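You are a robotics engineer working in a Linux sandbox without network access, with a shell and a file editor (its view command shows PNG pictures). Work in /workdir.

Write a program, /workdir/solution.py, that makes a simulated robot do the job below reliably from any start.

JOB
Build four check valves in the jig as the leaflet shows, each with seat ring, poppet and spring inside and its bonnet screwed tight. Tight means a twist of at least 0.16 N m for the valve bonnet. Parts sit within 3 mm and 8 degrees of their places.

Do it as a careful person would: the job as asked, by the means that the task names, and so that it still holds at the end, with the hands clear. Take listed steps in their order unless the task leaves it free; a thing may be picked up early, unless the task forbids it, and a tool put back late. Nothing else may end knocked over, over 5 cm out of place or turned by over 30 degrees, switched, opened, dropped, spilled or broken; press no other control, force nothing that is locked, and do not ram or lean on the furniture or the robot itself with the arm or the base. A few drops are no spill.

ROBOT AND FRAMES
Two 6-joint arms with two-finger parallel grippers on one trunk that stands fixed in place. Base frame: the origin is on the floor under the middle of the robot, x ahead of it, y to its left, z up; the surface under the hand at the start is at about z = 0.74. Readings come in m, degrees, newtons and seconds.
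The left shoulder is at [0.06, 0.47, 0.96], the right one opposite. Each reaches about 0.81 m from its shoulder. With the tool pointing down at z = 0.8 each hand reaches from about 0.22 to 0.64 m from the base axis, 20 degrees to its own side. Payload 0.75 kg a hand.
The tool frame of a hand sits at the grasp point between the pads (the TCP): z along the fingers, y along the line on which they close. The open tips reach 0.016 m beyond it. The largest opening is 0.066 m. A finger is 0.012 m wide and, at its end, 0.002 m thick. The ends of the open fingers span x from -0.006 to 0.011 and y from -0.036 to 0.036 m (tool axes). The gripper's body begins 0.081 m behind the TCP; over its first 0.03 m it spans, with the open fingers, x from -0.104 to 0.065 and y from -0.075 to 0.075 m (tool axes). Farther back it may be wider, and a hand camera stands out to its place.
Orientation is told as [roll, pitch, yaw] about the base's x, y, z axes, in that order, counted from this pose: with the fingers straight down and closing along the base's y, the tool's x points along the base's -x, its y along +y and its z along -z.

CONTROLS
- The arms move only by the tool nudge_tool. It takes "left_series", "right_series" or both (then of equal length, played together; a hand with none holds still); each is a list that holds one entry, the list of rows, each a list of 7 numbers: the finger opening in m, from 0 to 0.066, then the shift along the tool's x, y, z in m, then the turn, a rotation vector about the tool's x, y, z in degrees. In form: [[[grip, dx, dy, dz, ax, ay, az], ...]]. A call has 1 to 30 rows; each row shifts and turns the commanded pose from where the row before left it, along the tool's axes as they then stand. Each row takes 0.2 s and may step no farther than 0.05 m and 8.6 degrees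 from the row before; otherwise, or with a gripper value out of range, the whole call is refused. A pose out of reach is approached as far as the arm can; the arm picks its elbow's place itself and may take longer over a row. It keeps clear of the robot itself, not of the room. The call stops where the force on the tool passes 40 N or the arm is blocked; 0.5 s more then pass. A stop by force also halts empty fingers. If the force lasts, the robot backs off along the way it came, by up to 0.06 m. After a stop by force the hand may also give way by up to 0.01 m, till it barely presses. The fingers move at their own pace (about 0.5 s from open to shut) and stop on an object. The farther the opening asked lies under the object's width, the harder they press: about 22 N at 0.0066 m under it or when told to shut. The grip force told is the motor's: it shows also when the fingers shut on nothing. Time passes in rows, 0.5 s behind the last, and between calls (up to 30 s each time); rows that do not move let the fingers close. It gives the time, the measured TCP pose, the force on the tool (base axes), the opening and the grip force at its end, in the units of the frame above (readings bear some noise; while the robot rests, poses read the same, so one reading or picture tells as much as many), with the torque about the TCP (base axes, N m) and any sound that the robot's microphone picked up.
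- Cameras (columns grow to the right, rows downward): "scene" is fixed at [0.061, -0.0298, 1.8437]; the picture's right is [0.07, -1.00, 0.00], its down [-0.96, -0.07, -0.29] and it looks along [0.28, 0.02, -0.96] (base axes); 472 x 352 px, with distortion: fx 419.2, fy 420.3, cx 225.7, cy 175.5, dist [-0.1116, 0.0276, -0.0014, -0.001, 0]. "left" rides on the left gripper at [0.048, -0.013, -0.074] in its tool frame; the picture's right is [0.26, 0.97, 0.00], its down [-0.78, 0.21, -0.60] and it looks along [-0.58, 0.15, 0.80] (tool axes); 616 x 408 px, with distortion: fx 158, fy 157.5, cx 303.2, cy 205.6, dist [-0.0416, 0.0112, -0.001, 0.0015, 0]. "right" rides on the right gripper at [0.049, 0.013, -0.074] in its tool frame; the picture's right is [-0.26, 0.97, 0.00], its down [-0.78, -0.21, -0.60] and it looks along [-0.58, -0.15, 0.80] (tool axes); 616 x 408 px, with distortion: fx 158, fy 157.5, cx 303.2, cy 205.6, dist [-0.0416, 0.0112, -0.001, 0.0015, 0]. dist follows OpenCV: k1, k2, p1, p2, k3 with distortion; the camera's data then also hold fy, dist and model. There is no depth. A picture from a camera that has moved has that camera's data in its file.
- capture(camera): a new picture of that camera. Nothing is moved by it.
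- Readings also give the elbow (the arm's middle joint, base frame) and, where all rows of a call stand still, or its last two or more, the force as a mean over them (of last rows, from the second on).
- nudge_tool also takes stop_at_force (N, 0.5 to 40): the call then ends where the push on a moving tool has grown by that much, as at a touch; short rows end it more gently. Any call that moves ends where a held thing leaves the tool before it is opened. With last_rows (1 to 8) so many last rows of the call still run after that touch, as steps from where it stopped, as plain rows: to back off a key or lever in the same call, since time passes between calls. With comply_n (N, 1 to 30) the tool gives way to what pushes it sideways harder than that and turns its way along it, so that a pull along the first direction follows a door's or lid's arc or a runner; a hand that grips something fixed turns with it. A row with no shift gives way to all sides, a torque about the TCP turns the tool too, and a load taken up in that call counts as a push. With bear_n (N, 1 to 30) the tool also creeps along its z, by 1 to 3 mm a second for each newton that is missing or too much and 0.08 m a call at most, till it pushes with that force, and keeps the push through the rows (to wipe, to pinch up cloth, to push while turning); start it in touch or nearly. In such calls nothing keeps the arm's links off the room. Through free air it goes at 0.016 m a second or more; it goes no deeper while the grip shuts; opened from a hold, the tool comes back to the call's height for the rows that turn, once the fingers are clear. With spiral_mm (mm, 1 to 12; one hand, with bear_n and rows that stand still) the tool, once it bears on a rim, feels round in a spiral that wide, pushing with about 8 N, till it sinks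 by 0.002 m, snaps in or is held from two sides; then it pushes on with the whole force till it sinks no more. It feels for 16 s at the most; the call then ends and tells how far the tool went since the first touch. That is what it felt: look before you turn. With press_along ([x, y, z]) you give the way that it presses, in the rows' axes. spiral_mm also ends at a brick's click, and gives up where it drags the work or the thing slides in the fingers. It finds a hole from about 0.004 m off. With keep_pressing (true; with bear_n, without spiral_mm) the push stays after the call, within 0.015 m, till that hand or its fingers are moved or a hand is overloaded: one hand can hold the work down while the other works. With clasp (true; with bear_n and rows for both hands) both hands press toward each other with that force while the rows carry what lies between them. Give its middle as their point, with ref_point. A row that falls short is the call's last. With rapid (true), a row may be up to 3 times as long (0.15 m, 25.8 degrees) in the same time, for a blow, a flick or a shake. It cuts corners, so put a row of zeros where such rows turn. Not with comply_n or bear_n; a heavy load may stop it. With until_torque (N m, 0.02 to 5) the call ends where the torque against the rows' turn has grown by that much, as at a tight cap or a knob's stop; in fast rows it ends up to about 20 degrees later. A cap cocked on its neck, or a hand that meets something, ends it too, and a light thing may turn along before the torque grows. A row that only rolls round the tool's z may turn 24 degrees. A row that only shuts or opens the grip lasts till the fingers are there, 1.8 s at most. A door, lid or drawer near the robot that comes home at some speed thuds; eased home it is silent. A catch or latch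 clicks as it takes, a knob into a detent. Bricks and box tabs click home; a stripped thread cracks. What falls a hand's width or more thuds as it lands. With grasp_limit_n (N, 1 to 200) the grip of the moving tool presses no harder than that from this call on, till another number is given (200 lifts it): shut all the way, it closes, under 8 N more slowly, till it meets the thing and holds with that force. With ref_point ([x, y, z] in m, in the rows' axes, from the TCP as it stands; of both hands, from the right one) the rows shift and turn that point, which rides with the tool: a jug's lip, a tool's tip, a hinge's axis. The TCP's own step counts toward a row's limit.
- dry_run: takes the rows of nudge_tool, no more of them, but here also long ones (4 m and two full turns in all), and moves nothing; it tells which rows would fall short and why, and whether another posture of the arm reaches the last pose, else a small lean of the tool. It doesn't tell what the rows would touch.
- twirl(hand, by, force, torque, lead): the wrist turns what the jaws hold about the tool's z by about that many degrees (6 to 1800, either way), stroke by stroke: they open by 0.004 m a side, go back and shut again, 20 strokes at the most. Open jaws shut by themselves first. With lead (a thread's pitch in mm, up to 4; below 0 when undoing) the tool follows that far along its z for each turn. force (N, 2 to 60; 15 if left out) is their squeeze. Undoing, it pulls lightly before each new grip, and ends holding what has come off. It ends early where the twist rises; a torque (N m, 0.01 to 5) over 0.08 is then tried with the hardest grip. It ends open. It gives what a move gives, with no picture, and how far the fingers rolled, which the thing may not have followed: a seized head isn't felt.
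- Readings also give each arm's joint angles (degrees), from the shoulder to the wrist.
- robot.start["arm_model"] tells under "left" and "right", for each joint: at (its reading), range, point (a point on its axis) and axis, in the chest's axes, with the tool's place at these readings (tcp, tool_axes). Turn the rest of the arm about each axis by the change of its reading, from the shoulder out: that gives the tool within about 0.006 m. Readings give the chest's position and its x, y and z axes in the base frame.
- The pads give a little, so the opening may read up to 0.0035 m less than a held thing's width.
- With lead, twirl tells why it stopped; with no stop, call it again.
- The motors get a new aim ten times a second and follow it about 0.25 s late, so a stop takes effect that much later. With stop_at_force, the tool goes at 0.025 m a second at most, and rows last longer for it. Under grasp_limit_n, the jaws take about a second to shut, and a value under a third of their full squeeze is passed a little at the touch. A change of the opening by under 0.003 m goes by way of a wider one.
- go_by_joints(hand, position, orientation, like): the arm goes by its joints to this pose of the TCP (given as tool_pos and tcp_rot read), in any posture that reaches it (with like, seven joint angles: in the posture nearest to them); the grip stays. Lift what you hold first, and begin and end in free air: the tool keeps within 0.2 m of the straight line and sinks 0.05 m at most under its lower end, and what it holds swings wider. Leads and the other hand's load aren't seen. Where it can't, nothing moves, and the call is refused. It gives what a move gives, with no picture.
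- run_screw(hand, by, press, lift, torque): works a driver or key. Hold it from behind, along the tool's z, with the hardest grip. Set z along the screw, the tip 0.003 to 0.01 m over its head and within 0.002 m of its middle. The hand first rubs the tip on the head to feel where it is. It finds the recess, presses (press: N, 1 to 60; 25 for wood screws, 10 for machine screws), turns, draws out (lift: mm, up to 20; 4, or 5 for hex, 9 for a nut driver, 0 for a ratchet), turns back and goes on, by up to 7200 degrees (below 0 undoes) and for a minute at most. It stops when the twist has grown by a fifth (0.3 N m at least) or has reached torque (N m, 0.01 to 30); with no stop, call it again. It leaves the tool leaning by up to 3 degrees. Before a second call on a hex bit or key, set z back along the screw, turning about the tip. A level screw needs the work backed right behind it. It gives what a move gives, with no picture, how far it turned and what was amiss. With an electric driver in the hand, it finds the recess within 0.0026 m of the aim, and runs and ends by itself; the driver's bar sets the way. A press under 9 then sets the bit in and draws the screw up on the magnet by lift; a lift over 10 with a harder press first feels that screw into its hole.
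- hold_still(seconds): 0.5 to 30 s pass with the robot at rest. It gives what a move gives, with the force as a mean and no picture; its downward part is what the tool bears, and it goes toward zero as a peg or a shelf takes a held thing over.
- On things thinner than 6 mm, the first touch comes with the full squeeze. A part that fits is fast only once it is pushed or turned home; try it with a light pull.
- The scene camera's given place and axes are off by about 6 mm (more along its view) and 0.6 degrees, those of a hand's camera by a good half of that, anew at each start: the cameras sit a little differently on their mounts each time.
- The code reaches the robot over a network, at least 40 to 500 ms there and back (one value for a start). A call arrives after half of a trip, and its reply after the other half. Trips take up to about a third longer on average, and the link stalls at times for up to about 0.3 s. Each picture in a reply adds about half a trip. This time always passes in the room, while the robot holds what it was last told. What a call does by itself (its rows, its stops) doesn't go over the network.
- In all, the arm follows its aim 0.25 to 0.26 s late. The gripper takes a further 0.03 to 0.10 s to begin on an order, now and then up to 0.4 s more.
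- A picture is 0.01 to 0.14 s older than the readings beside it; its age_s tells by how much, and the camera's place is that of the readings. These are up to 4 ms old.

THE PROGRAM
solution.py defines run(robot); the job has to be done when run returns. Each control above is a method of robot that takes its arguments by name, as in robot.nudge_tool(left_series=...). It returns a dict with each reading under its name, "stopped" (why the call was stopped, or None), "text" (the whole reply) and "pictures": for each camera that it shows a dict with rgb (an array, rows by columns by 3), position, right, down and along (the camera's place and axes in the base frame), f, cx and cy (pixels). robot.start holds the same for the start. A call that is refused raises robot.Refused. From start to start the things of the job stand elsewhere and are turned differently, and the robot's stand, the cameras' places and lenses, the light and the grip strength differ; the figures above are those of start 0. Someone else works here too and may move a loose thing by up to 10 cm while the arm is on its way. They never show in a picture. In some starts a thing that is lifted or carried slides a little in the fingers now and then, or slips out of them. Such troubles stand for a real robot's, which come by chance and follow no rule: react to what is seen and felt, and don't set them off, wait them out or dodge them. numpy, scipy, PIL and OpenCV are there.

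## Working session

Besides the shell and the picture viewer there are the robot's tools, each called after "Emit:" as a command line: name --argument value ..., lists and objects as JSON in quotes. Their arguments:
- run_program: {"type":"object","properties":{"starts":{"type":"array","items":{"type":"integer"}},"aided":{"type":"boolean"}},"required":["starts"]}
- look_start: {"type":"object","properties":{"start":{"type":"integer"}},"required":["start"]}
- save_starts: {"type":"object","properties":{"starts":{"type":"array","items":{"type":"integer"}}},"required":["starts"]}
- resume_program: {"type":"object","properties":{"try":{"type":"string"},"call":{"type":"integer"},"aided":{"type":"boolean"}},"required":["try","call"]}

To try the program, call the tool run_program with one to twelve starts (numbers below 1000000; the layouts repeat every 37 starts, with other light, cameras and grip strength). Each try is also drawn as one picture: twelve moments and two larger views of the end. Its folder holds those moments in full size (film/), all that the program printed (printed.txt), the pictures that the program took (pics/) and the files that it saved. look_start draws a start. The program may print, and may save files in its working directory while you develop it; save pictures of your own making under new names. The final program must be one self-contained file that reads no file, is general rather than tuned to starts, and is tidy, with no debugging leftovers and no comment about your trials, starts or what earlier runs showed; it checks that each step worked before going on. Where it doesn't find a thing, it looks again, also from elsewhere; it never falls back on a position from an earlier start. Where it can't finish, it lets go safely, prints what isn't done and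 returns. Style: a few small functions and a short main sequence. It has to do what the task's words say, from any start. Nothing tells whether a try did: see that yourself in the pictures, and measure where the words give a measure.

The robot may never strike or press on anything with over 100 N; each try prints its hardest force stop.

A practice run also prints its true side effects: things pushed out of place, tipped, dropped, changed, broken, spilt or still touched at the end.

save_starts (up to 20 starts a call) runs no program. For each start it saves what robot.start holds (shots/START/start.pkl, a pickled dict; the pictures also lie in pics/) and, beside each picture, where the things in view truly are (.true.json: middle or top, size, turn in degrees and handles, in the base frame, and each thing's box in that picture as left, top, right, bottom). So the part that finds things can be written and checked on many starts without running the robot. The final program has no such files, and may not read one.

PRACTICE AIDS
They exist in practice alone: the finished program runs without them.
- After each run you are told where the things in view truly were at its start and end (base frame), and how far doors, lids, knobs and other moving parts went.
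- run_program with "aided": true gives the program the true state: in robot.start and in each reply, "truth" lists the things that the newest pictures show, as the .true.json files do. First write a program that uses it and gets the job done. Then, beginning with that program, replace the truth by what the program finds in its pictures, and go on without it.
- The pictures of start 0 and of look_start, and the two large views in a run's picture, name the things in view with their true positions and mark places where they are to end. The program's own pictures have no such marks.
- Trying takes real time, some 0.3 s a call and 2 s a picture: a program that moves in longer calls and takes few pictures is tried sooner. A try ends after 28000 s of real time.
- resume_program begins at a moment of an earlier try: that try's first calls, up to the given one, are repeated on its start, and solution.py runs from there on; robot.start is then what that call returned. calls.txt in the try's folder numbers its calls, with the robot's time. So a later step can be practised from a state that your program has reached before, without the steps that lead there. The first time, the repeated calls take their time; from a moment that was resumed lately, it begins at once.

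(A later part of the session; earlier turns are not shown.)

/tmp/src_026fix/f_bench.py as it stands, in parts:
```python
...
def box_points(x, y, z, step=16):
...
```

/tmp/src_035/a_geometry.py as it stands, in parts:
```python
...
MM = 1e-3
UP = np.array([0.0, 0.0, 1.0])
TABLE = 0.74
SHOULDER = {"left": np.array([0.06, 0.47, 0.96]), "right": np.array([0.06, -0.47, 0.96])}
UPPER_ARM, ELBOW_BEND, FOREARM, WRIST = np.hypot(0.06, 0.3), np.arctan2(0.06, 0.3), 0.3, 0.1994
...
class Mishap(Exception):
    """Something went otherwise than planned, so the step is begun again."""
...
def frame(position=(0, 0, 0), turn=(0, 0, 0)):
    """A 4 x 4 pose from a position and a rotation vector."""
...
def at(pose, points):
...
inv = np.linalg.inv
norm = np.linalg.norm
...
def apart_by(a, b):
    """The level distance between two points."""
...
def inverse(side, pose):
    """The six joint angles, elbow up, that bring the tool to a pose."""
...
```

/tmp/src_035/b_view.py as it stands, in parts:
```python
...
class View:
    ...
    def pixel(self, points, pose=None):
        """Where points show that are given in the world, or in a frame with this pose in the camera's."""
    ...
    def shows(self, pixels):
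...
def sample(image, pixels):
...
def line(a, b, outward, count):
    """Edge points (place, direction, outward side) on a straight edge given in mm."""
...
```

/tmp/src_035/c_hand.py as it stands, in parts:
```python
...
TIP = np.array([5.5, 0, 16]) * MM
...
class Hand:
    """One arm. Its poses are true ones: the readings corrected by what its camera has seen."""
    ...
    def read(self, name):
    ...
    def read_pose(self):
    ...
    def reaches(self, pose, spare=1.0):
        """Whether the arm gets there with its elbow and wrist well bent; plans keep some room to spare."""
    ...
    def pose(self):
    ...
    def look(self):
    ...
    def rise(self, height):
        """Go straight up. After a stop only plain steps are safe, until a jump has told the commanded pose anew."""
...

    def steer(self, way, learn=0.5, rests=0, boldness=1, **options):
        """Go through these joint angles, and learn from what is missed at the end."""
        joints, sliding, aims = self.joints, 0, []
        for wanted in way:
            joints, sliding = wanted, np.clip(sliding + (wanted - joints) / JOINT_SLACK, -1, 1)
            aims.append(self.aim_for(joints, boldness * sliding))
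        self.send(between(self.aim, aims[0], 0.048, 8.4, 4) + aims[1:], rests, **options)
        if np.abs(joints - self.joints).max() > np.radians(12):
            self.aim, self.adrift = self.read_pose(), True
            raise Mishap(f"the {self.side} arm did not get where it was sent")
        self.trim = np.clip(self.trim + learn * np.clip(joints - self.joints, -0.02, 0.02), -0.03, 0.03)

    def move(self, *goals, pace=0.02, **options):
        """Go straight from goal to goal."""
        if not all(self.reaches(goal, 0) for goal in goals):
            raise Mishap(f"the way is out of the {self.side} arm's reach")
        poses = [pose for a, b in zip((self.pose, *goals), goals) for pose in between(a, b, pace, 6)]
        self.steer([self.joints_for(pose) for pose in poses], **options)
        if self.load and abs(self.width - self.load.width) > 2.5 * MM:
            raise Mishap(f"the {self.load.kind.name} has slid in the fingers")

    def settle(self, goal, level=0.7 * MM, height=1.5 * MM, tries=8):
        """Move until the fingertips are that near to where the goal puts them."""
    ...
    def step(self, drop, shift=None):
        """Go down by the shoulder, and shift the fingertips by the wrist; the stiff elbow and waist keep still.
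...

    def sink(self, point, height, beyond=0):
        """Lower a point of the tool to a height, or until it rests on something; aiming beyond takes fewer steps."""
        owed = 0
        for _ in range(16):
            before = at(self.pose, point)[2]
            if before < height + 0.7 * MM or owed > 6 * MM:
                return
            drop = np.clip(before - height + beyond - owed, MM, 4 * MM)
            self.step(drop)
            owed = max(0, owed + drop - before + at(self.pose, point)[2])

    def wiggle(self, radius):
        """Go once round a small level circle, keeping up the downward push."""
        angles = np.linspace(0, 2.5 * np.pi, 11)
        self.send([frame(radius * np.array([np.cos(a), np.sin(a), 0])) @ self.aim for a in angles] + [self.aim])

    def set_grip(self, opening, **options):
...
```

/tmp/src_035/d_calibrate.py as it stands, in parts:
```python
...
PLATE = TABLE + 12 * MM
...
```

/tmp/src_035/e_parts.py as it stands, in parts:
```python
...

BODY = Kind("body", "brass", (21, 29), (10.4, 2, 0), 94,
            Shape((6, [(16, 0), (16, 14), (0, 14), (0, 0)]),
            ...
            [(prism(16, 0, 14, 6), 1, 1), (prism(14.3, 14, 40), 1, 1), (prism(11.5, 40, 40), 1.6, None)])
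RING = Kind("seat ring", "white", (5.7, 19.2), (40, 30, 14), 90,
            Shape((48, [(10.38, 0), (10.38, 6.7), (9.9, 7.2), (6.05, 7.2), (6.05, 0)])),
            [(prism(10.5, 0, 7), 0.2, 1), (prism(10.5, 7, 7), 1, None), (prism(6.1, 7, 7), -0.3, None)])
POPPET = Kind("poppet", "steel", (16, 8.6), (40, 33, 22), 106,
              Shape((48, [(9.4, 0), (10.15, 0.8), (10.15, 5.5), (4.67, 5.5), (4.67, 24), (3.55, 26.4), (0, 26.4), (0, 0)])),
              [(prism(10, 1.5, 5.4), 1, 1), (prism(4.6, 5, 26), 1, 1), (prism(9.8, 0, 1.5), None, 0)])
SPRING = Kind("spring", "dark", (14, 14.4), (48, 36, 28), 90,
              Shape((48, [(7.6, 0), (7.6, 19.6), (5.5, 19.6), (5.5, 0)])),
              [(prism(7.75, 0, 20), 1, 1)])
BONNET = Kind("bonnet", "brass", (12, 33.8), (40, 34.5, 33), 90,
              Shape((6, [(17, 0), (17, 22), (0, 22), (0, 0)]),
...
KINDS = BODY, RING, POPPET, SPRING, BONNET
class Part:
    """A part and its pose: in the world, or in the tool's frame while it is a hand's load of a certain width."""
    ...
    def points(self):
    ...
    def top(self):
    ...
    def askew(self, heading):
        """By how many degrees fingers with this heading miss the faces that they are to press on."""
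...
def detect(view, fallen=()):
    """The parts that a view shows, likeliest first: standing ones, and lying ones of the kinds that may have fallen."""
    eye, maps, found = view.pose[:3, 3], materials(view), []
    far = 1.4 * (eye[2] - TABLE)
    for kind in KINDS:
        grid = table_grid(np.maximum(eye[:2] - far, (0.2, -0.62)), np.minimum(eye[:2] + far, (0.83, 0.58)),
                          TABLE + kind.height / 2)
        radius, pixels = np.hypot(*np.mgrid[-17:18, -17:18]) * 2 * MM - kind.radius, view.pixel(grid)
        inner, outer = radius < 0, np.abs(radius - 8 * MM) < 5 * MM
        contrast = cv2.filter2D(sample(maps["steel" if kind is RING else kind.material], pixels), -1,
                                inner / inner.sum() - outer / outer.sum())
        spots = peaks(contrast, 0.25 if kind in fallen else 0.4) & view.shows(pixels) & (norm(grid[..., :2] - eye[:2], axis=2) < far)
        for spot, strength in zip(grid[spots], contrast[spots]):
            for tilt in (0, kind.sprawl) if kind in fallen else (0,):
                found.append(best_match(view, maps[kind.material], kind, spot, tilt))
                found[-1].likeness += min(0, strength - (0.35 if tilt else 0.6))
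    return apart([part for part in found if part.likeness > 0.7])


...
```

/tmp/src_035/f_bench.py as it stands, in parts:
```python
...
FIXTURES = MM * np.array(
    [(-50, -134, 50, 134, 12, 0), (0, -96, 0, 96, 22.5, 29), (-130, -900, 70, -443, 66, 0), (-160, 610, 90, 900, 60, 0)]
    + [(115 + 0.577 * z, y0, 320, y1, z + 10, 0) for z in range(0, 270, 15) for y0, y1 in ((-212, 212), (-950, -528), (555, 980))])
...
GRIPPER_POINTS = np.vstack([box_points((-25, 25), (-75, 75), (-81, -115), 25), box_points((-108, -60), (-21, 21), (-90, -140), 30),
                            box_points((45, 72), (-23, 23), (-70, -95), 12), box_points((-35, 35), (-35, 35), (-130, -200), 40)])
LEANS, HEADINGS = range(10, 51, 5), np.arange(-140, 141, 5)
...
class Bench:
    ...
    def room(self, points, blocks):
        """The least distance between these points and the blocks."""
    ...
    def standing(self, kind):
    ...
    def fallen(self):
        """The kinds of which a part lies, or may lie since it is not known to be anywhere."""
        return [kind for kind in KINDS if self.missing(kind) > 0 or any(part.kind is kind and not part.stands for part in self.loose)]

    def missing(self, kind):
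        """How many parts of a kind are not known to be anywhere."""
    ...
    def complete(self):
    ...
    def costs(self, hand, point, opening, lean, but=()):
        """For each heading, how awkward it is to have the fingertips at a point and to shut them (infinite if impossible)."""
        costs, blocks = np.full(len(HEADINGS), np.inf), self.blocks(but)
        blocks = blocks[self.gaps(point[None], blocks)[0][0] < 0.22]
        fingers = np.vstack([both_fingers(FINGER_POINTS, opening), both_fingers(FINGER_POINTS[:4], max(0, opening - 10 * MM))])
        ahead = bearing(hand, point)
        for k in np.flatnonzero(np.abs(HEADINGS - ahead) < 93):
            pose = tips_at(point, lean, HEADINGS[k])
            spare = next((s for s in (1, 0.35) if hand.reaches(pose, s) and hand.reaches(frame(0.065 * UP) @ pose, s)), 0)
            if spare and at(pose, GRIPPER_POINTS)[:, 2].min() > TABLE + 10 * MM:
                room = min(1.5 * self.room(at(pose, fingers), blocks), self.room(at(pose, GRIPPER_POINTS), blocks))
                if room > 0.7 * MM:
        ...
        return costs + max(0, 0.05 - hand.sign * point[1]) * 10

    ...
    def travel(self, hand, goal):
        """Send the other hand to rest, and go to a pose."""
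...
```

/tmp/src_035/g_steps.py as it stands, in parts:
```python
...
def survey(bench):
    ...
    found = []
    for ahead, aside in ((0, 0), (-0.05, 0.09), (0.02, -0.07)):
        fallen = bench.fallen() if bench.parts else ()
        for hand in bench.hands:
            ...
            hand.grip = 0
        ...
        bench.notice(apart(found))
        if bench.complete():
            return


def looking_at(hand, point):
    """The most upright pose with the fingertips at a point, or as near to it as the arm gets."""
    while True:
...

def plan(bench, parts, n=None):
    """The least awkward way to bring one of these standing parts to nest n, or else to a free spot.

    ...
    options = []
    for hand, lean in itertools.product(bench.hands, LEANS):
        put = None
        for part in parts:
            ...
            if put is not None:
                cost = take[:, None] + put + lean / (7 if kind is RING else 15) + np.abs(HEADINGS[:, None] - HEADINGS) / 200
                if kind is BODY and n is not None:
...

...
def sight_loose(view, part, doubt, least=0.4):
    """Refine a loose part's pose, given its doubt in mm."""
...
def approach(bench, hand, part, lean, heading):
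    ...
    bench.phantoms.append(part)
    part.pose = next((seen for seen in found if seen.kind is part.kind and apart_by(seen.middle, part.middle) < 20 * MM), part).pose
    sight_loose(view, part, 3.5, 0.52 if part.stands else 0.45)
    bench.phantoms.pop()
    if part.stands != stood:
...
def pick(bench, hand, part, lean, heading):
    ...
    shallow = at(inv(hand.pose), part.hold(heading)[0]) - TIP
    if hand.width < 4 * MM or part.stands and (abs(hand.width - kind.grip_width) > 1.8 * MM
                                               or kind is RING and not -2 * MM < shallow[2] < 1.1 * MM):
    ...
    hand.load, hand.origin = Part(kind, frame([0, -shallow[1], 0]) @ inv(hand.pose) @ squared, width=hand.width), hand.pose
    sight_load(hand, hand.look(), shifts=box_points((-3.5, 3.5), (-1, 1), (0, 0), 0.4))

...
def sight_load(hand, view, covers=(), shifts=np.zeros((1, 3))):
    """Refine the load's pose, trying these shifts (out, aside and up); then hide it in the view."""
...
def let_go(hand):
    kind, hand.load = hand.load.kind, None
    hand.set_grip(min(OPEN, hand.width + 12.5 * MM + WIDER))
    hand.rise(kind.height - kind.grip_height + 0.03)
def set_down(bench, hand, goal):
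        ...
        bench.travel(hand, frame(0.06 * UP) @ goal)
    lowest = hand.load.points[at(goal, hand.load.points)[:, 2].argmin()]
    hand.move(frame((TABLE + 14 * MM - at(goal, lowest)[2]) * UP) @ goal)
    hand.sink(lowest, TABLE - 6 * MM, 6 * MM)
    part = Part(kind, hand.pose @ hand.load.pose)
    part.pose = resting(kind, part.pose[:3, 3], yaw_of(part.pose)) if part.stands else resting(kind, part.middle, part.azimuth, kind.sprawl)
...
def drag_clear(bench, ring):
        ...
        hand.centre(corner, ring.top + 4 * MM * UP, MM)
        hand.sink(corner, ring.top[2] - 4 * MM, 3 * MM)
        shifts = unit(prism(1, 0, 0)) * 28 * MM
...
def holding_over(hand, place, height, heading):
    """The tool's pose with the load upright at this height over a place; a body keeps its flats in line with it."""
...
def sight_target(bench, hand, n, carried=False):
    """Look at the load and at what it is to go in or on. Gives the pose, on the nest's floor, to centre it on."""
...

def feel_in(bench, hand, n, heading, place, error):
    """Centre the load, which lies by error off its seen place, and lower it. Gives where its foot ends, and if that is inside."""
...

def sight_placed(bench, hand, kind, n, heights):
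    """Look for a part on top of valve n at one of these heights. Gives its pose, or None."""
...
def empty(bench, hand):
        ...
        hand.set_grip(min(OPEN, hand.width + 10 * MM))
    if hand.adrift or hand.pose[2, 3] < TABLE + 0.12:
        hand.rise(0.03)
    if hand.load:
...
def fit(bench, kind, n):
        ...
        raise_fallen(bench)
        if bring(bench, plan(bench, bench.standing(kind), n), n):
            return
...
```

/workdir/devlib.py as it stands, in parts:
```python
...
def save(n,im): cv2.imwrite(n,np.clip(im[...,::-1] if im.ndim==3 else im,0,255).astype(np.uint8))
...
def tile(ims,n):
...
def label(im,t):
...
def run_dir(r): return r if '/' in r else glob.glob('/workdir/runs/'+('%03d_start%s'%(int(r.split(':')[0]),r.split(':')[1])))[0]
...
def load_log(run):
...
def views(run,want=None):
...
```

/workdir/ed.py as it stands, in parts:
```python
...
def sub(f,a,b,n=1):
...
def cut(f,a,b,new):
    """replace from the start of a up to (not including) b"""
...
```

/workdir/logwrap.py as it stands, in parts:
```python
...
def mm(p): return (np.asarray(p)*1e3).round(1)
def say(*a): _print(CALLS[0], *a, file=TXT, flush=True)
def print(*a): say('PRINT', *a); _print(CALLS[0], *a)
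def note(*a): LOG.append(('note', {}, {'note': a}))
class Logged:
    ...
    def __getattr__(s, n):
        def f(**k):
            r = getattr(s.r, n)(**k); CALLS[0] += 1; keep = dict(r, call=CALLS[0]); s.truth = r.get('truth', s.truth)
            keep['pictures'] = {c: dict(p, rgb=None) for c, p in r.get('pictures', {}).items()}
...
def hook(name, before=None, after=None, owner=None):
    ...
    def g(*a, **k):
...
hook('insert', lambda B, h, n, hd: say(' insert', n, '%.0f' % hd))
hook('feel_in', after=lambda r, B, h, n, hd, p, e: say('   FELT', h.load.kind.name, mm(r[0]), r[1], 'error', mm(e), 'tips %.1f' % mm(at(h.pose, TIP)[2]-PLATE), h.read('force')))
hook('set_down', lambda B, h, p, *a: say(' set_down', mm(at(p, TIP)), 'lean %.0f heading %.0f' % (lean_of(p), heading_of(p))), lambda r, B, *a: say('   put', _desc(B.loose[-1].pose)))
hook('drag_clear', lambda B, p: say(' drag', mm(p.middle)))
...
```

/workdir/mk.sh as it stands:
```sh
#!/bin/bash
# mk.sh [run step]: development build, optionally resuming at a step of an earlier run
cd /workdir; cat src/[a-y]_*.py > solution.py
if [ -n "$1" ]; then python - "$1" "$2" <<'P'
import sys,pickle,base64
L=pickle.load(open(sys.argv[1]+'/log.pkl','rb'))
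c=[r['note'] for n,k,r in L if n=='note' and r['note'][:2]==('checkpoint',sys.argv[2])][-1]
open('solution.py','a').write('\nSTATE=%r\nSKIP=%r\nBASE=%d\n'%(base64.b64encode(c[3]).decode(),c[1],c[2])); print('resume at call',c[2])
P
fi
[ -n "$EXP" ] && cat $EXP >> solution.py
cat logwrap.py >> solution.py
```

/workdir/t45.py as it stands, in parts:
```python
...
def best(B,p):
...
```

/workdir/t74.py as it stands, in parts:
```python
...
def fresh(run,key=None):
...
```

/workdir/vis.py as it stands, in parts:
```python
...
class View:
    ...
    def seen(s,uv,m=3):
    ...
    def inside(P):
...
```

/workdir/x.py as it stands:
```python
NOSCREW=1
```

```bash
cd /workdir && cat > t90.py <<'E'
from devlib import *
L=load_log('35:16'); print([(j['range']) for j in L[0][2]['arm_model']['left']['joints']] if 'joints' in L[0][2]['arm_model']['left'] else L[0][2]['arm_model']['left'])
for s in (16,21,23):
    run='35:%d'%s; lines=open(run_dir(run)+'/log.txt').readlines(); i=next(i for i,l in enumerate(lines) if 'out of the' in l)
    print(s); print(''.join(l[:170].rstrip()+'\n' for l in [x for x in lines[max(0,i-30):i] if ' pick' in x or 'set_down' in x or 'insert' in x][-2:]+lines[i-2:i+1]))
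    c=int(lines[i].split()[0]); r=[r for n,k,r in load_log(run) if r.get('call',0)<=c and 'left_tool_pos' in r][-1]
    for side in SHOULDER:
        j=np.radians(r[side+'_joint angles']); h=Hand.__new__(Hand); h.side=side; h.reading=r; p=h.read_pose()
        print(side,np.degrees(inverse(side,p)).round(1), norm(p[:3,3]-WRIST*p[:3,2]-SHOULDER[side]).round(4))
E
python t90.py
```

```text
{'at': [56.86, 40.3, 0.0, 49.18, 0.01, 91.55, 56.77], 'range': [[-175.0, 175.0], [-104.0, 70.0], [0.0, 0.0], [2.0, 178.0], [-175.0, 175.0], [-105.0, 126.0], [-175.0, 175.0]], 'point': [[0.06, 0.47, -0.0481], [0.06, 0.47, 0.0], [0.06, 0.47, 0.0], [0.1909, 0.2695, 0.1903], [0.3002, 0.102, 0.1921], [0.3549, 0.0183, 0.193], [0.3538, 0.0199, 0.0883]], 'axis': [[0.0, 0.0, -1.0], [0.8373, 0.5467, 0.0], [0.0, 0.0, 0.0], [0.8373, 0.5467, 0.0], [-0.5467, 0.8373, -0.0091], [0.8373, 0.5467, -0.0002], [0.01, -0.0149, 0.9998]], 'slides': [False, False, False, False, False, False, False], 'tcp': [0.353, 0.0213, -0.0067], 'tool_axes': [[-1.0, 0.0008, 0.0092], [0.0009, 0.9999, 0.0149], [-0.0092, 0.0149, -0.9998]]}
16
366    target [0.4 0.2] 0.72 jig 0.89 off [1.  0.6 0.4] AT [ 0.7  1.  39.1]
366    FELT seat ring [ 0.7  1.  39.1] False error [ 0.1  0.1 -0.2] tips 43.5 [-1.6 -0.2  5.1]
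366 PRINT trying again: the way is out of the right arm's reach

left [-20.2  -9.6 115.8  -4.8  75.9   2.6] 0.3709
right [45.7 62.3 34.6  3.1 77.7 -3.3] 0.5935
21
2904  pick seat ring right (15, 45) [419.1   3.7 742. ] yaw 0.0 tilt 0.0 1.08
2918  insert 0 45
2950      centre -1.3,-0.1,11.0 0.5,0.3,9.1 -0.8,-0.5,3.2 -0.4,0.0,0.3
2955      sink 0.0,0.0,8.3 -1.4,0.0,3.9 -0.4,0.3,2.1 0.4,0.7,1.0 1.1,0.3,0.9 1.1,0.4,0.6 fz 6
2955 PRINT trying again: the way is out of the right arm's reach

left [-22.5  -9.2 115.3   2.   74.9  -2.1] 0.3731
right [14.9 65.9 47.   1.2 26.4  1.2] 0.5768
23
606    target [ 0.5 -0. ] 0.66 jig 0.91 off [1.7 0.7 0.6] AT [-0.3  1.  35.8]
606    FELT seat ring [-0.3  1.  35.8] False error [ 0.7  0.4 -0.5] tips 43.0 [-6.  -4.   5.6]
606 PRINT trying again: the way is out of the right arm's reach

left [-22.   -9.3 115.1  -0.9  74.3  -3.1] 0.3741
right [40.1 62.9 37.4  2.1 54.   2.4] 0.5903
```

```bash
cd /workdir && cat > t91.py <<'E'
from devlib import *
from t74 import fresh
ims=[]
for s in (19,13,23,14):
    run='27:%d'%s; B=fresh(run); c0=[int(l.split()[0]) for l in open(run_dir(run)+'/log.txt') if 'STEP' in l][:2]
    V=[v for v in views(run,set(range(c0[0],c0[1]+1))) if v.side=='left'][:5]
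    x,y=np.meshgrid(np.arange(250,-250,-1.5),np.arange(720,130,-1.5),indexing='ij'); g=at(B.station,np.dstack([x,y,0*x+6])*MM)
    acc=np.zeros(g.shape); best=np.full(x.shape,9.)
    for v in V:
        px=v.pixel(g); d=norm(g[...,:2]-v.pose[:2,3],axis=2)+5*~v.shows(px); m=d<best; acc[m]=sample(v.rgb,px)[m]; best[m]=d[m]
    im=np.clip(acc,0,255).astype(np.uint8)
    for X in range(-200,201,100): cv2.line(im,(0,int((250-X)/1.5)),(8,int((250-X)/1.5)),(255,0,0),1)
    for Y in range(200,701,100): cv2.line(im,(int((720-Y)/1.5),0),(int((720-Y)/1.5),333),(255,0,0),1)
    ims.append(label(cv2.resize(im,None,fx=1.5,fy=1.5),str(s)))
save('v/a.png',tile(ims,2))
E
python t91.py
```

```text
(no output)
```

View /workdir/v/a.png

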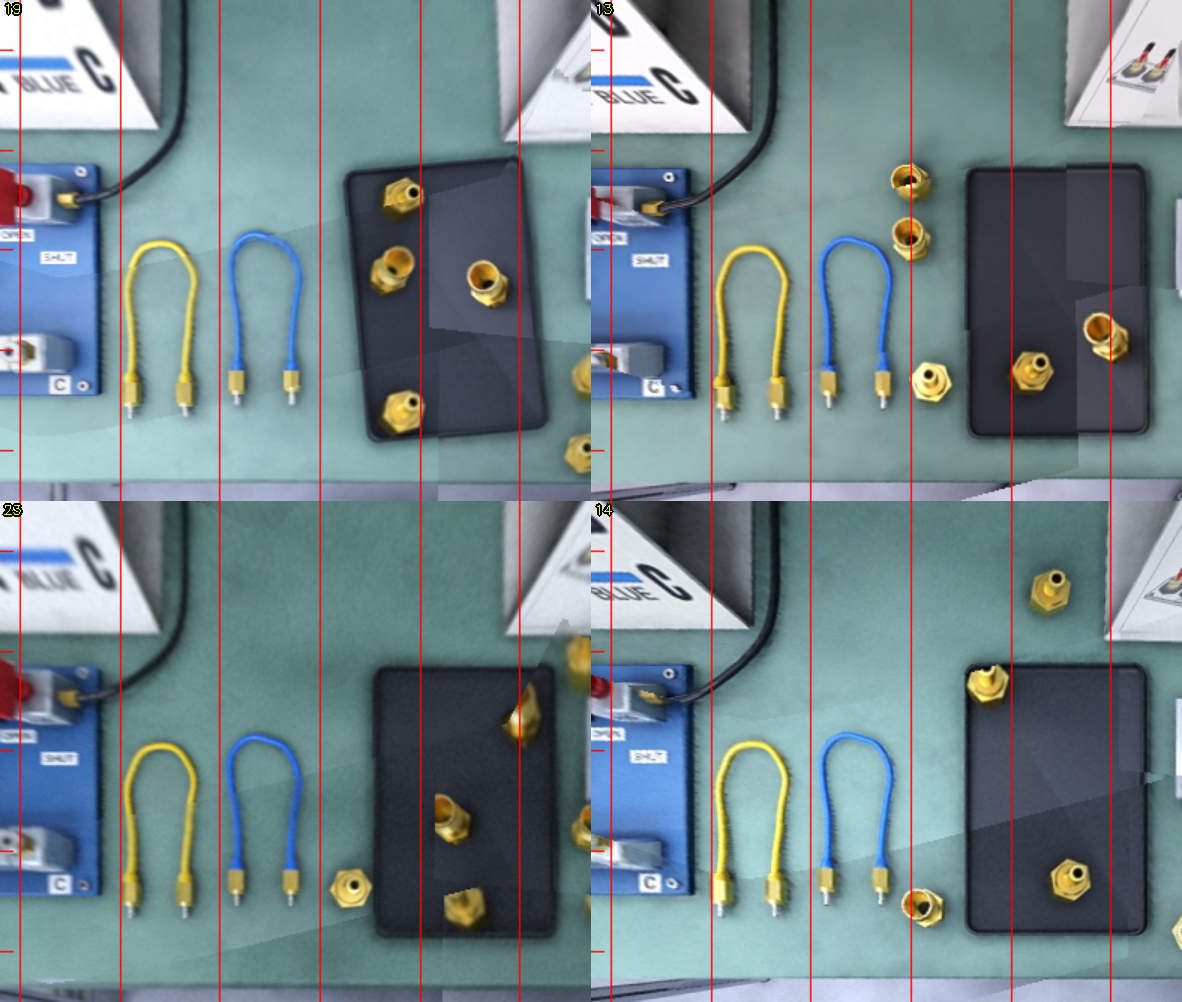

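```bash
cd /workdir && cat > e1.py <<'E'
from ed import *
# hand
sub('c_hand.py','def steer(self, way, learn=0.5, rests=0, boldness=1, **options):','def steer(self, way, learn=0.5, rests=0, boldness=1, sinking=False, **options):')
sub('c_hand.py','''JOINT_SLACK, -1, 1)
''','''JOINT_SLACK, -1, 1)
            sliding[1] = 1 if sinking else sliding[1]
''')
sub('c_hand.py','self.reaches(goal, 0) for','self.reaches(goal, -1) for')
cut('c_hand.py','    def sink(','    def wiggle(','''    def sink(self, point, height):
        """Lower a point of the tool to a height, or until it rests on something."""
        owed, give = 0, 12 * MM * apart_by(at(self.pose, -WRIST * UP), SHOULDER[self.side])
        for _ in range(16):
            before = at(self.pose, point)[2]
            if before < height + 0.7 * MM or owed > give:
                return
            drop = np.clip(before - height - owed, MM, 0.7 * give)
            self.step(drop)
            owed = max(0, owed + drop - before + at(self.pose, point)[2])

    def lower(self, goal, wiggle=False):
        """Go down to a pose by small steps, or until the load rests on something that wiggling does not get it past."""
        def height():
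            return at(self.pose, TIP)[2] - at(goal, TIP)[2]
        stalls = 0
        for _ in range(20):
            before = height()
            if before < 0.7 * MM or stalls == 3:
                return
            self.move(frame(max(before - (3 + stalls) * MM, -MM) * UP) @ goal, learn=0, sinking=True)
            if wiggle and stalls and height() > max(before - 0.6 * MM, 2.5 * MM):
                self.wiggle((3 + stalls) * MM)
            stalls = stalls + 1 if height() > before - 0.6 * MM else 0

''')
# parts
sub('e_parts.py','(10.4, 2, 0), 94','(10.4, 0, 0), 94')
sub('e_parts.py','(40, 30, 14), 90','(40, 36.5, 14), 90')
sub('e_parts.py','(40, 33, 22), 106','(40, 31, 22), 106')
sub('e_parts.py','(48, 36, 28), 90','(48, 35, 28), 90')
sub('e_parts.py','(12, 33.8), (40, 34.5, 33)','(13, 33.8), (40, 32.5, 33)')
sub('e_parts.py','if part.likeness > 0.7])','if part.likeness > (0.7 if part.stands else 0.77)])')
# bench
sub('f_bench.py','''(0, -96, 0, 96, 22.5, 29), (-130, -900, 70, -443, 66, 0), (-160, 610, 90, 900, 60, 0)]''','''(0, -96, 0, 96, 22.5, 29), (-130, -900, 70, -443, 66, 0), (-160, 610, 90, 900, 60, 0),
     (-165, 430, -122, 590, 16, 5)]''')
sub('f_bench.py','''        """The kinds of which a part lies, or may lie since it is not known to be anywhere."""
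        return [kind for kind in KINDS if self.missing(kind) > 0 or any(part.kind is kind and not part.stands for part in self.loose)]''','''        """The kinds of which a part lies, or may lie since it has gone astray in a mishap."""
        return [kind for kind in KINDS if self.failures and self.missing(kind) > 0
                or any(part.kind is kind and not part.stands for part in self.loose)]''')
sub('f_bench.py','self.room(at(pose, GRIPPER_POINTS), blocks))','self.room(at(pose, GRIPPER_POINTS), blocks) - 5 * MM)')
# steps
sub('g_steps.py','fallen = bench.fallen() if bench.parts else ()','fallen = bench.fallen()')
sub('g_steps.py','''        if bench.complete():
            return


def looking_at''','''        if bench.complete():
            return
    bench.phantoms = []


def looking_at''')
sub('g_steps.py','def plan(bench, parts, n=None):','def plan(bench, parts, n=None, leans=LEANS):')
sub('g_steps.py','itertools.product(bench.hands, LEANS):\n        put = None','itertools.product(bench.hands, leans):\n        put = None')
sub('g_steps.py','lean / (7 if kind is RING else 15)','(lean / 20) ** 2')
cut('g_steps.py','    part.pose = next((seen for seen','    bench.phantoms.pop()','''    seen = next((seen for seen in found if seen.kind is part.kind and apart_by(seen.middle, part.middle) < 20 * MM), None)
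    part.pose = (seen or part).pose
    sight_loose(view, part, 3.5, 0.3 if seen and seen.likeness > 0.8 else 0.52 if part.stands else 0.45)
''')
cut('g_steps.py','    if hand.width < 4 * MM or part.stands and (abs','    sight_load(hand, hand.look(), shifts=box_points((-3.5','''    wider = hand.width - kind.grip_width
    if hand.width < 4 * MM or part.stands and (not -1.8 * MM < wider < (1.8 + 0.28 * abs(part.askew(heading))) * MM
                                               or kind is RING and not -2 * MM < shallow[2] < 1.1 * MM):
        raise Mishap(f"the {kind.name} was not gripped well")
    hand.load, hand.origin = Part(kind, frame([0, -shallow[1], 0]) @ inv(hand.pose) @ part.pose, width=hand.width), hand.pose
''')
sub('g_steps.py','''    kind, hand.load = hand.load.kind, None
    hand.set_grip(min''','''    """Ease off, open and rise."""
    kind, hand.load = hand.load.kind, None
    hand.steer([hand.joints], learn=0)
    hand.set_grip(min''')
cut('g_steps.py','    lowest = hand.load.points[','    part = Part(kind, hand.pose @ hand.load.pose)','''    goal = frame((TABLE - at(goal, hand.load.points)[:, 2].min()) * UP) @ goal
    hand.move(frame(14 * MM * UP) @ goal)
    hand.lower(frame(-5 * MM * UP) @ goal)
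''')
sub('g_steps.py','ring.top[2] - 4 * MM, 3 * MM)','ring.top[2] - 4 * MM)')
cut('g_steps.py','def feel_in(','def sight_placed(','''def feel_in(bench, hand, n, heading, place, shift):
    """Lower the load, shifted by so much, into a valve. Gives where its foot is then seen over the nest's floor."""
    kind = hand.load.kind
    hand.move(shift @ holding_over(hand, place, kind.entry + 5 * MM, heading), rests=1)
    place = sight_target(bench, hand, n)
    hand.settle(shift @ holding_over(hand, place, kind.entry + 2.5 * MM, heading), 0.6 * MM, 1.5 * MM, 10)
    hand.lower(shift @ holding_over(hand, place, kind.release, heading), wiggle=True)
    place = sight_target(bench, hand, n)
    return at(inv(place) @ hand.pose, hand.load.pose[:3, 3])


def insert(bench, hand, n, heading):
    """Carry the load to a nest, feel it in, and let go once it is seen to be inside.

    The aim is a little short of the middle, since a hand that lands on a rim slides outwards."""
    kind = hand.load.kind
    bench.travel(hand, holding_over(hand, bench.nests[n], kind.entry + 14 * MM, heading))
    place = sight_target(bench, hand, n, carried=True)
    for out, aside in ((-0.7, 0), (-2.4, 0), (1, 0), (-0.7, 1.5), (-0.7, -1.5), (-0.7, 0)):
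        shift = frame(at(frame(turn=np.radians(heading) * UP), [out * MM, aside * MM, 0]))
        foot = feel_in(bench, hand, n, heading, place, shift)
        if foot[2] < (kind.entry + kind.release) / 2 + 1.2 * MM and norm(foot[:2]) < 3 * MM:
            return let_go(hand)
    raise Mishap(f"the {kind.name} does not go in")


''')
sub('g_steps.py','''    if hand.adrift or hand.pose[2, 3] < TABLE + 0.12:
        hand.rise(0.03)''','''    if hand.adrift or hand.pose[2, 3] < TABLE + 0.11:
        hand.rise(max(0.03, TABLE + 0.115 - hand.pose[2, 3]))''')
sub('g_steps.py','plan(bench, bench.standing(kind), n), n)','plan(bench, bench.standing(kind), n, LEANS if turn > 2 else LEANS[:-2]), n)')
# logwrap
cut('logwrap.py',"hook('feel_in'","hook('set_down'","""hook('feel_in', after=lambda r, B, h, n, hd, p, e: say('   FELT', h.load.kind.name, mm(r), 'shift', mm(e[:2, 3]), 'tips %.1f' % mm(at(h.pose, TIP)[2]-PLATE), h.read('force')))
hook('lower', after=lambda r, h, g, **k: say('     lower', mm(at(h.pose, TIP)-at(g, TIP)), h.read('force')), owner=Hand)
""")
sub('logwrap.py',"def print(*a): say('PRINT', *a); _print(CALLS[0], *a)","""T0 = time.time(); MISHAPS = [0]
def print(*a):
    say('PRINT', *a); _print(CALLS[0], *a); MISHAPS[0] += 1
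    if MISHAPS[0] > globals().get('CAP', 10): say('CAPPED'); raise KeyboardInterrupt""")
sub('logwrap.py',"            r = getattr(s.r, n)(**k)","            if time.time()-T0 > globals().get('LIMIT', 5000): say('TIME LIMIT'); raise KeyboardInterrupt\n            r = getattr(s.r, n)(**k)")
E
python e1.py && sed -i 's/^def trays.*/&/' t74.py && python t74.py
```

```text
13 trays [(-50.0, -258.5, 0.0), (-52.0, 254.5, 0.0)] votes [98. 57.] counts [5, 4, 3, 3, 3] 5.0s 0.5s
14 trays [(-48.0, -256.5, 0.0), (-48.0, 256.5, 0.0)] votes [114.  67.] counts [4, 4, 4, 4, 4] 6.0s
    seat ring [ 296.1 -147.   745.6] None 0.6s
15 trays [(-50.0, -256.5, 0.0), (-52.0, 254.5, 0.0)] votes [99. 53.] counts [4, 4, 4, 4, 4] 4.5s 0.4s
16 trays [(-50.0, -258.5, 0.0), (-68.0, 246.5, -1.5)] votes [114.  55.] counts [4, 4, 4, 4, 4] 4.9s 0.5s
17 trays [(-50.0, -256.5, 0.0), (-48.0, 256.5, 0.0)] votes [115.  71.] counts [4, 4, 4, 4, 4] 4.9s
    bonnet [316.  361.7 765. ] ('left', 15, 45, np.float64(9.7)) 0.4s
18 trays [(-48.0, -256.5, 0.0), (-50.0, 254.5, 0.0)] votes [73. 70.] counts [4, 4, 4, 3, 4] 4.5s 0.5s
19 trays [(-50.0, -256.5, 0.0), (-50.0, 274.5, 4.5)] votes [94. 62.] counts [4, 4, 4, 4, 4] 4.5s 0.5s
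20 trays [(-50.0, -256.5, 0.0), (-50.0, 256.5, 1.5)] votes [98. 54.] counts [4, 3, 4, 3, 4] 4.7s 0.4s
21 trays [(-50.0, -256.5, 0.0), (-48.0, 252.5, 0.0)] votes [118.  62.] counts [4, 4, 3, 4, 4] 4.5s
    bonnet [321.2 348.3 765. ] ('left', 15, -70, np.float64(9.9)) 0.4s
22 trays [(-50.0, -256.5, 0.0), (-54.0, 254.5, -1.5)] votes [131.  59.] counts [4, 4, 4, 4, 4] 4.7s 0.4s
23 trays [(-50.0, -258.5, 0.0), (-48.0, 254.5, 0.0)] votes [99. 48.] counts [4, 4, 4, 4, 4] 4.6s
    seat ring [ 406.7 -358.3  745.6] ('right', 20, -10, np.float64(11.2))
    bonnet [656.4  78.1 765. ] ('left', 45, -10, np.float64(48.2))
    bonnet [414.7 199.9 765. ] ('left', 40, 35, np.float64(11.3)) 0.3s
24 trays [(-48.0, -256.5, 0.0), (-48.0, 256.5, 0.0)] votes [108.  62.] counts [4, 4, 4, 4, 4] 4.5s 0.4s
```

```bash
cd /workdir && echo "STOP='fit seat ring'; CAP=3; LIMIT=700" > x.py && EXP=x.py ./mk.sh && python -c "import ast;ast.parse(open('solution.py').read())"
```

```text
(no output)
```

Emit:
run_program --starts '[15]' --aided true

```text
start 15: the program ran to its end; ended at 464 s after 274 calls; force stops 0; side effects: none; picture: runs/036_start15/film.png
truly, at the start (base frame, m): valve body middle [0.384, 0.073, 0.76], turned 48.0 degrees; valve body middle [0.491, 0.3, 0.764], turned 112.0 degrees; valve body middle [0.766, 0.3, 0.76], turned -21.0 degrees; valve body middle [0.416, 0.202, 0.764], turned 121.0 degrees; seat ring middle [0.401, -0.132, 0.744], turned -86.0 degrees; seat ring middle [0.461, -0.023, 0.744], turned -24.0 degrees; seat ring middle [0.374, -0.41, 0.744], turned 104.0 degrees; seat ring middle [0.54, -0.213, 0.748], turned -121.0 degrees; poppet middle [0.446, -0.396, 0.753], turned 60.0 degrees; poppet middle [0.734, -0.333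, 0.753], turned 163.0 degrees; poppet middle [0.447, -0.152, 0.753], turned -83.0 degrees; poppet middle [0.749, -0.373, 0.753], turned 89.0 degrees; valve spring middle [0.633, -0.278, 0.754], turned 98.0 degrees; valve spring middle [0.574, -0.403, 0.75], turned 163.0 degrees; valve spring middle [0.434, -0.062, 0.75], turned -165.0 degrees; valve bonnet middle [0.468, 0.114, 0.763], turned -119.0 degrees
truly, at the end (base frame, m): valve body middle [0.575, 0.022, 0.772], turned 30.0 degrees; valve body middle [0.574, 0.086, 0.772], turned 90.0 degrees; valve body middle [0.575, -0.106, 0.772], turned -30.0 degrees; valve body middle [0.574, -0.042, 0.772], turned 90.0 degrees; seat ring middle [0.401, -0.132, 0.744], turned -86.0 degrees; seat ring middle [0.461, -0.023, 0.744], turned -24.0 degrees; seat ring middle [0.374, -0.41, 0.744], turned 104.0 degrees; seat ring middle [0.54, -0.213, 0.748], turned -121.0 degrees; poppet middle [0.446, -0.396, 0.753], turned 60.0 degrees; poppet middle [0.734, -0.333, 0.753], turned 163.0 degrees; poppet middle [0.447, -0.152, 0.753], turned -83.0 degrees; poppet middle [0.749, -0.373, 0.753], turned 89.0 degrees; valve spring middle [0.633, -0.278, 0.754], turned 98.0 degrees; valve spring middle [0.574, -0.403, 0.75], turned 163.0 degrees; valve spring middle [0.434, -0.062, 0.75], turned -165.0 degrees; valve spring middle [0.487, -0.122, 0.75], turned 31.0 degrees
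```

```bash
cd /workdir; grep -E "STEP|PRINT|FELT|lower|wiggled| pick|CONFIRM|END|set_down" runs/036_start15/log.txt | cut -c1-170; echo "CAP=9; LIMIT=4700" > x.py && EXP=x.py ./mk.sh; rm -rf /tmp/src_037; cp -r src /tmp/src_037
```

```text
32 STEP survey t=59
58 STEP clear_behind_jig t=106
58 STEP fit body 2 t=106
58  pick body left (30, -30) [384.   70.6 742. ] yaw 50.0 tilt 0.0 0.96
87      lower [-0.2 -0.2  0.4] [-16.5  13.2   4.4]
88    FELT body [0.5 0.4 0.2] shift [-0.4  0.5] tips 20.3 [-16.5  13.2   4.4]
92    CONFIRM body 2 [ 0.1 -0.3  0.2] yaw 59.1 tilt 0.0 0.58 T[-0.6  3.9] z[ 0. 40.] tilt 0 yaw 30.0
92 STEP fit body 1 t=160
92  pick body left (10, -20) [417.5 199.  742. ] yaw 10.0 tilt 0.0 0.96
104  set_down [411.4   0.  761. ] lean 10 heading -45
119      lower [ 1.6 -1.9  3.8] [ 4.7 -7.6  8.8]
122  pick body right (25, 50) [413.   -2.2 742. ] yaw -25.1 tilt 0.0 1.00
155      lower [0.5 0.6 0.4] [14.3 11.6  3.5]
156    FELT body [-0.1  0.3  0.6] shift [-0.5 -0.5] tips 20.8 [14.3 11.6  3.5]
160    CONFIRM body 1 [-0.1  0.2  0. ] yaw 0.3 tilt 0.0 0.55 T[-1.3  3.9] z[ 0. 40.] tilt 0 yaw 90.0
160 STEP fit body 3 t=271
160  pick body left (20, -35) [494.4 299.1 742. ] yaw 40.0 tilt 0.0 0.93
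188      wiggled (0.004,) [575.9  81.1 772.5] [-13.4   8.4  -0.7]
188      lower [-0.2 -0.3  0.3] [-13.4   8.4  -0.7]
189    FELT body [ 0.   0.7 -0. ] shift [-0.5  0.5] tips 20.2 [-13.4   8.4  -0.7]
199    CONFIRM body 3 [-0.4  0.1  0.3] yaw 0.0 tilt 0.0 0.50 T[-1.9  3.9] z[ 0. 40.] tilt 0 yaw 90.0
199 STEP fit body 0 t=336
199  pick body left (45, -20) [764.5 298.2 742. ] yaw 30.0 tilt 0.0 0.93
213  set_down [411.4   0.  761. ] lean 45 heading -35
227      lower [ 1.3 -2.1  5. ] [-3.3  8.6  8.2]
230  pick body right (15, 40) [412.6  -2.1 742. ] yaw 84.1 tilt 0.0 1.00
269      lower [1.1 1.1 1. ] [-3.7 -2.6  6.2]
270    FELT body [ 0.5 -0.5  1.3] shift [-0.5 -0.5] tips 19.9 [-3.7 -2.6  6.2]
274    CONFIRM body 0 [-0.  -0.3  0.5] yaw 58.5 tilt 0.0 0.56 T[0.  3.9] z[ 0. 40.] tilt 0 yaw -30.0
274 END real 661 s
```

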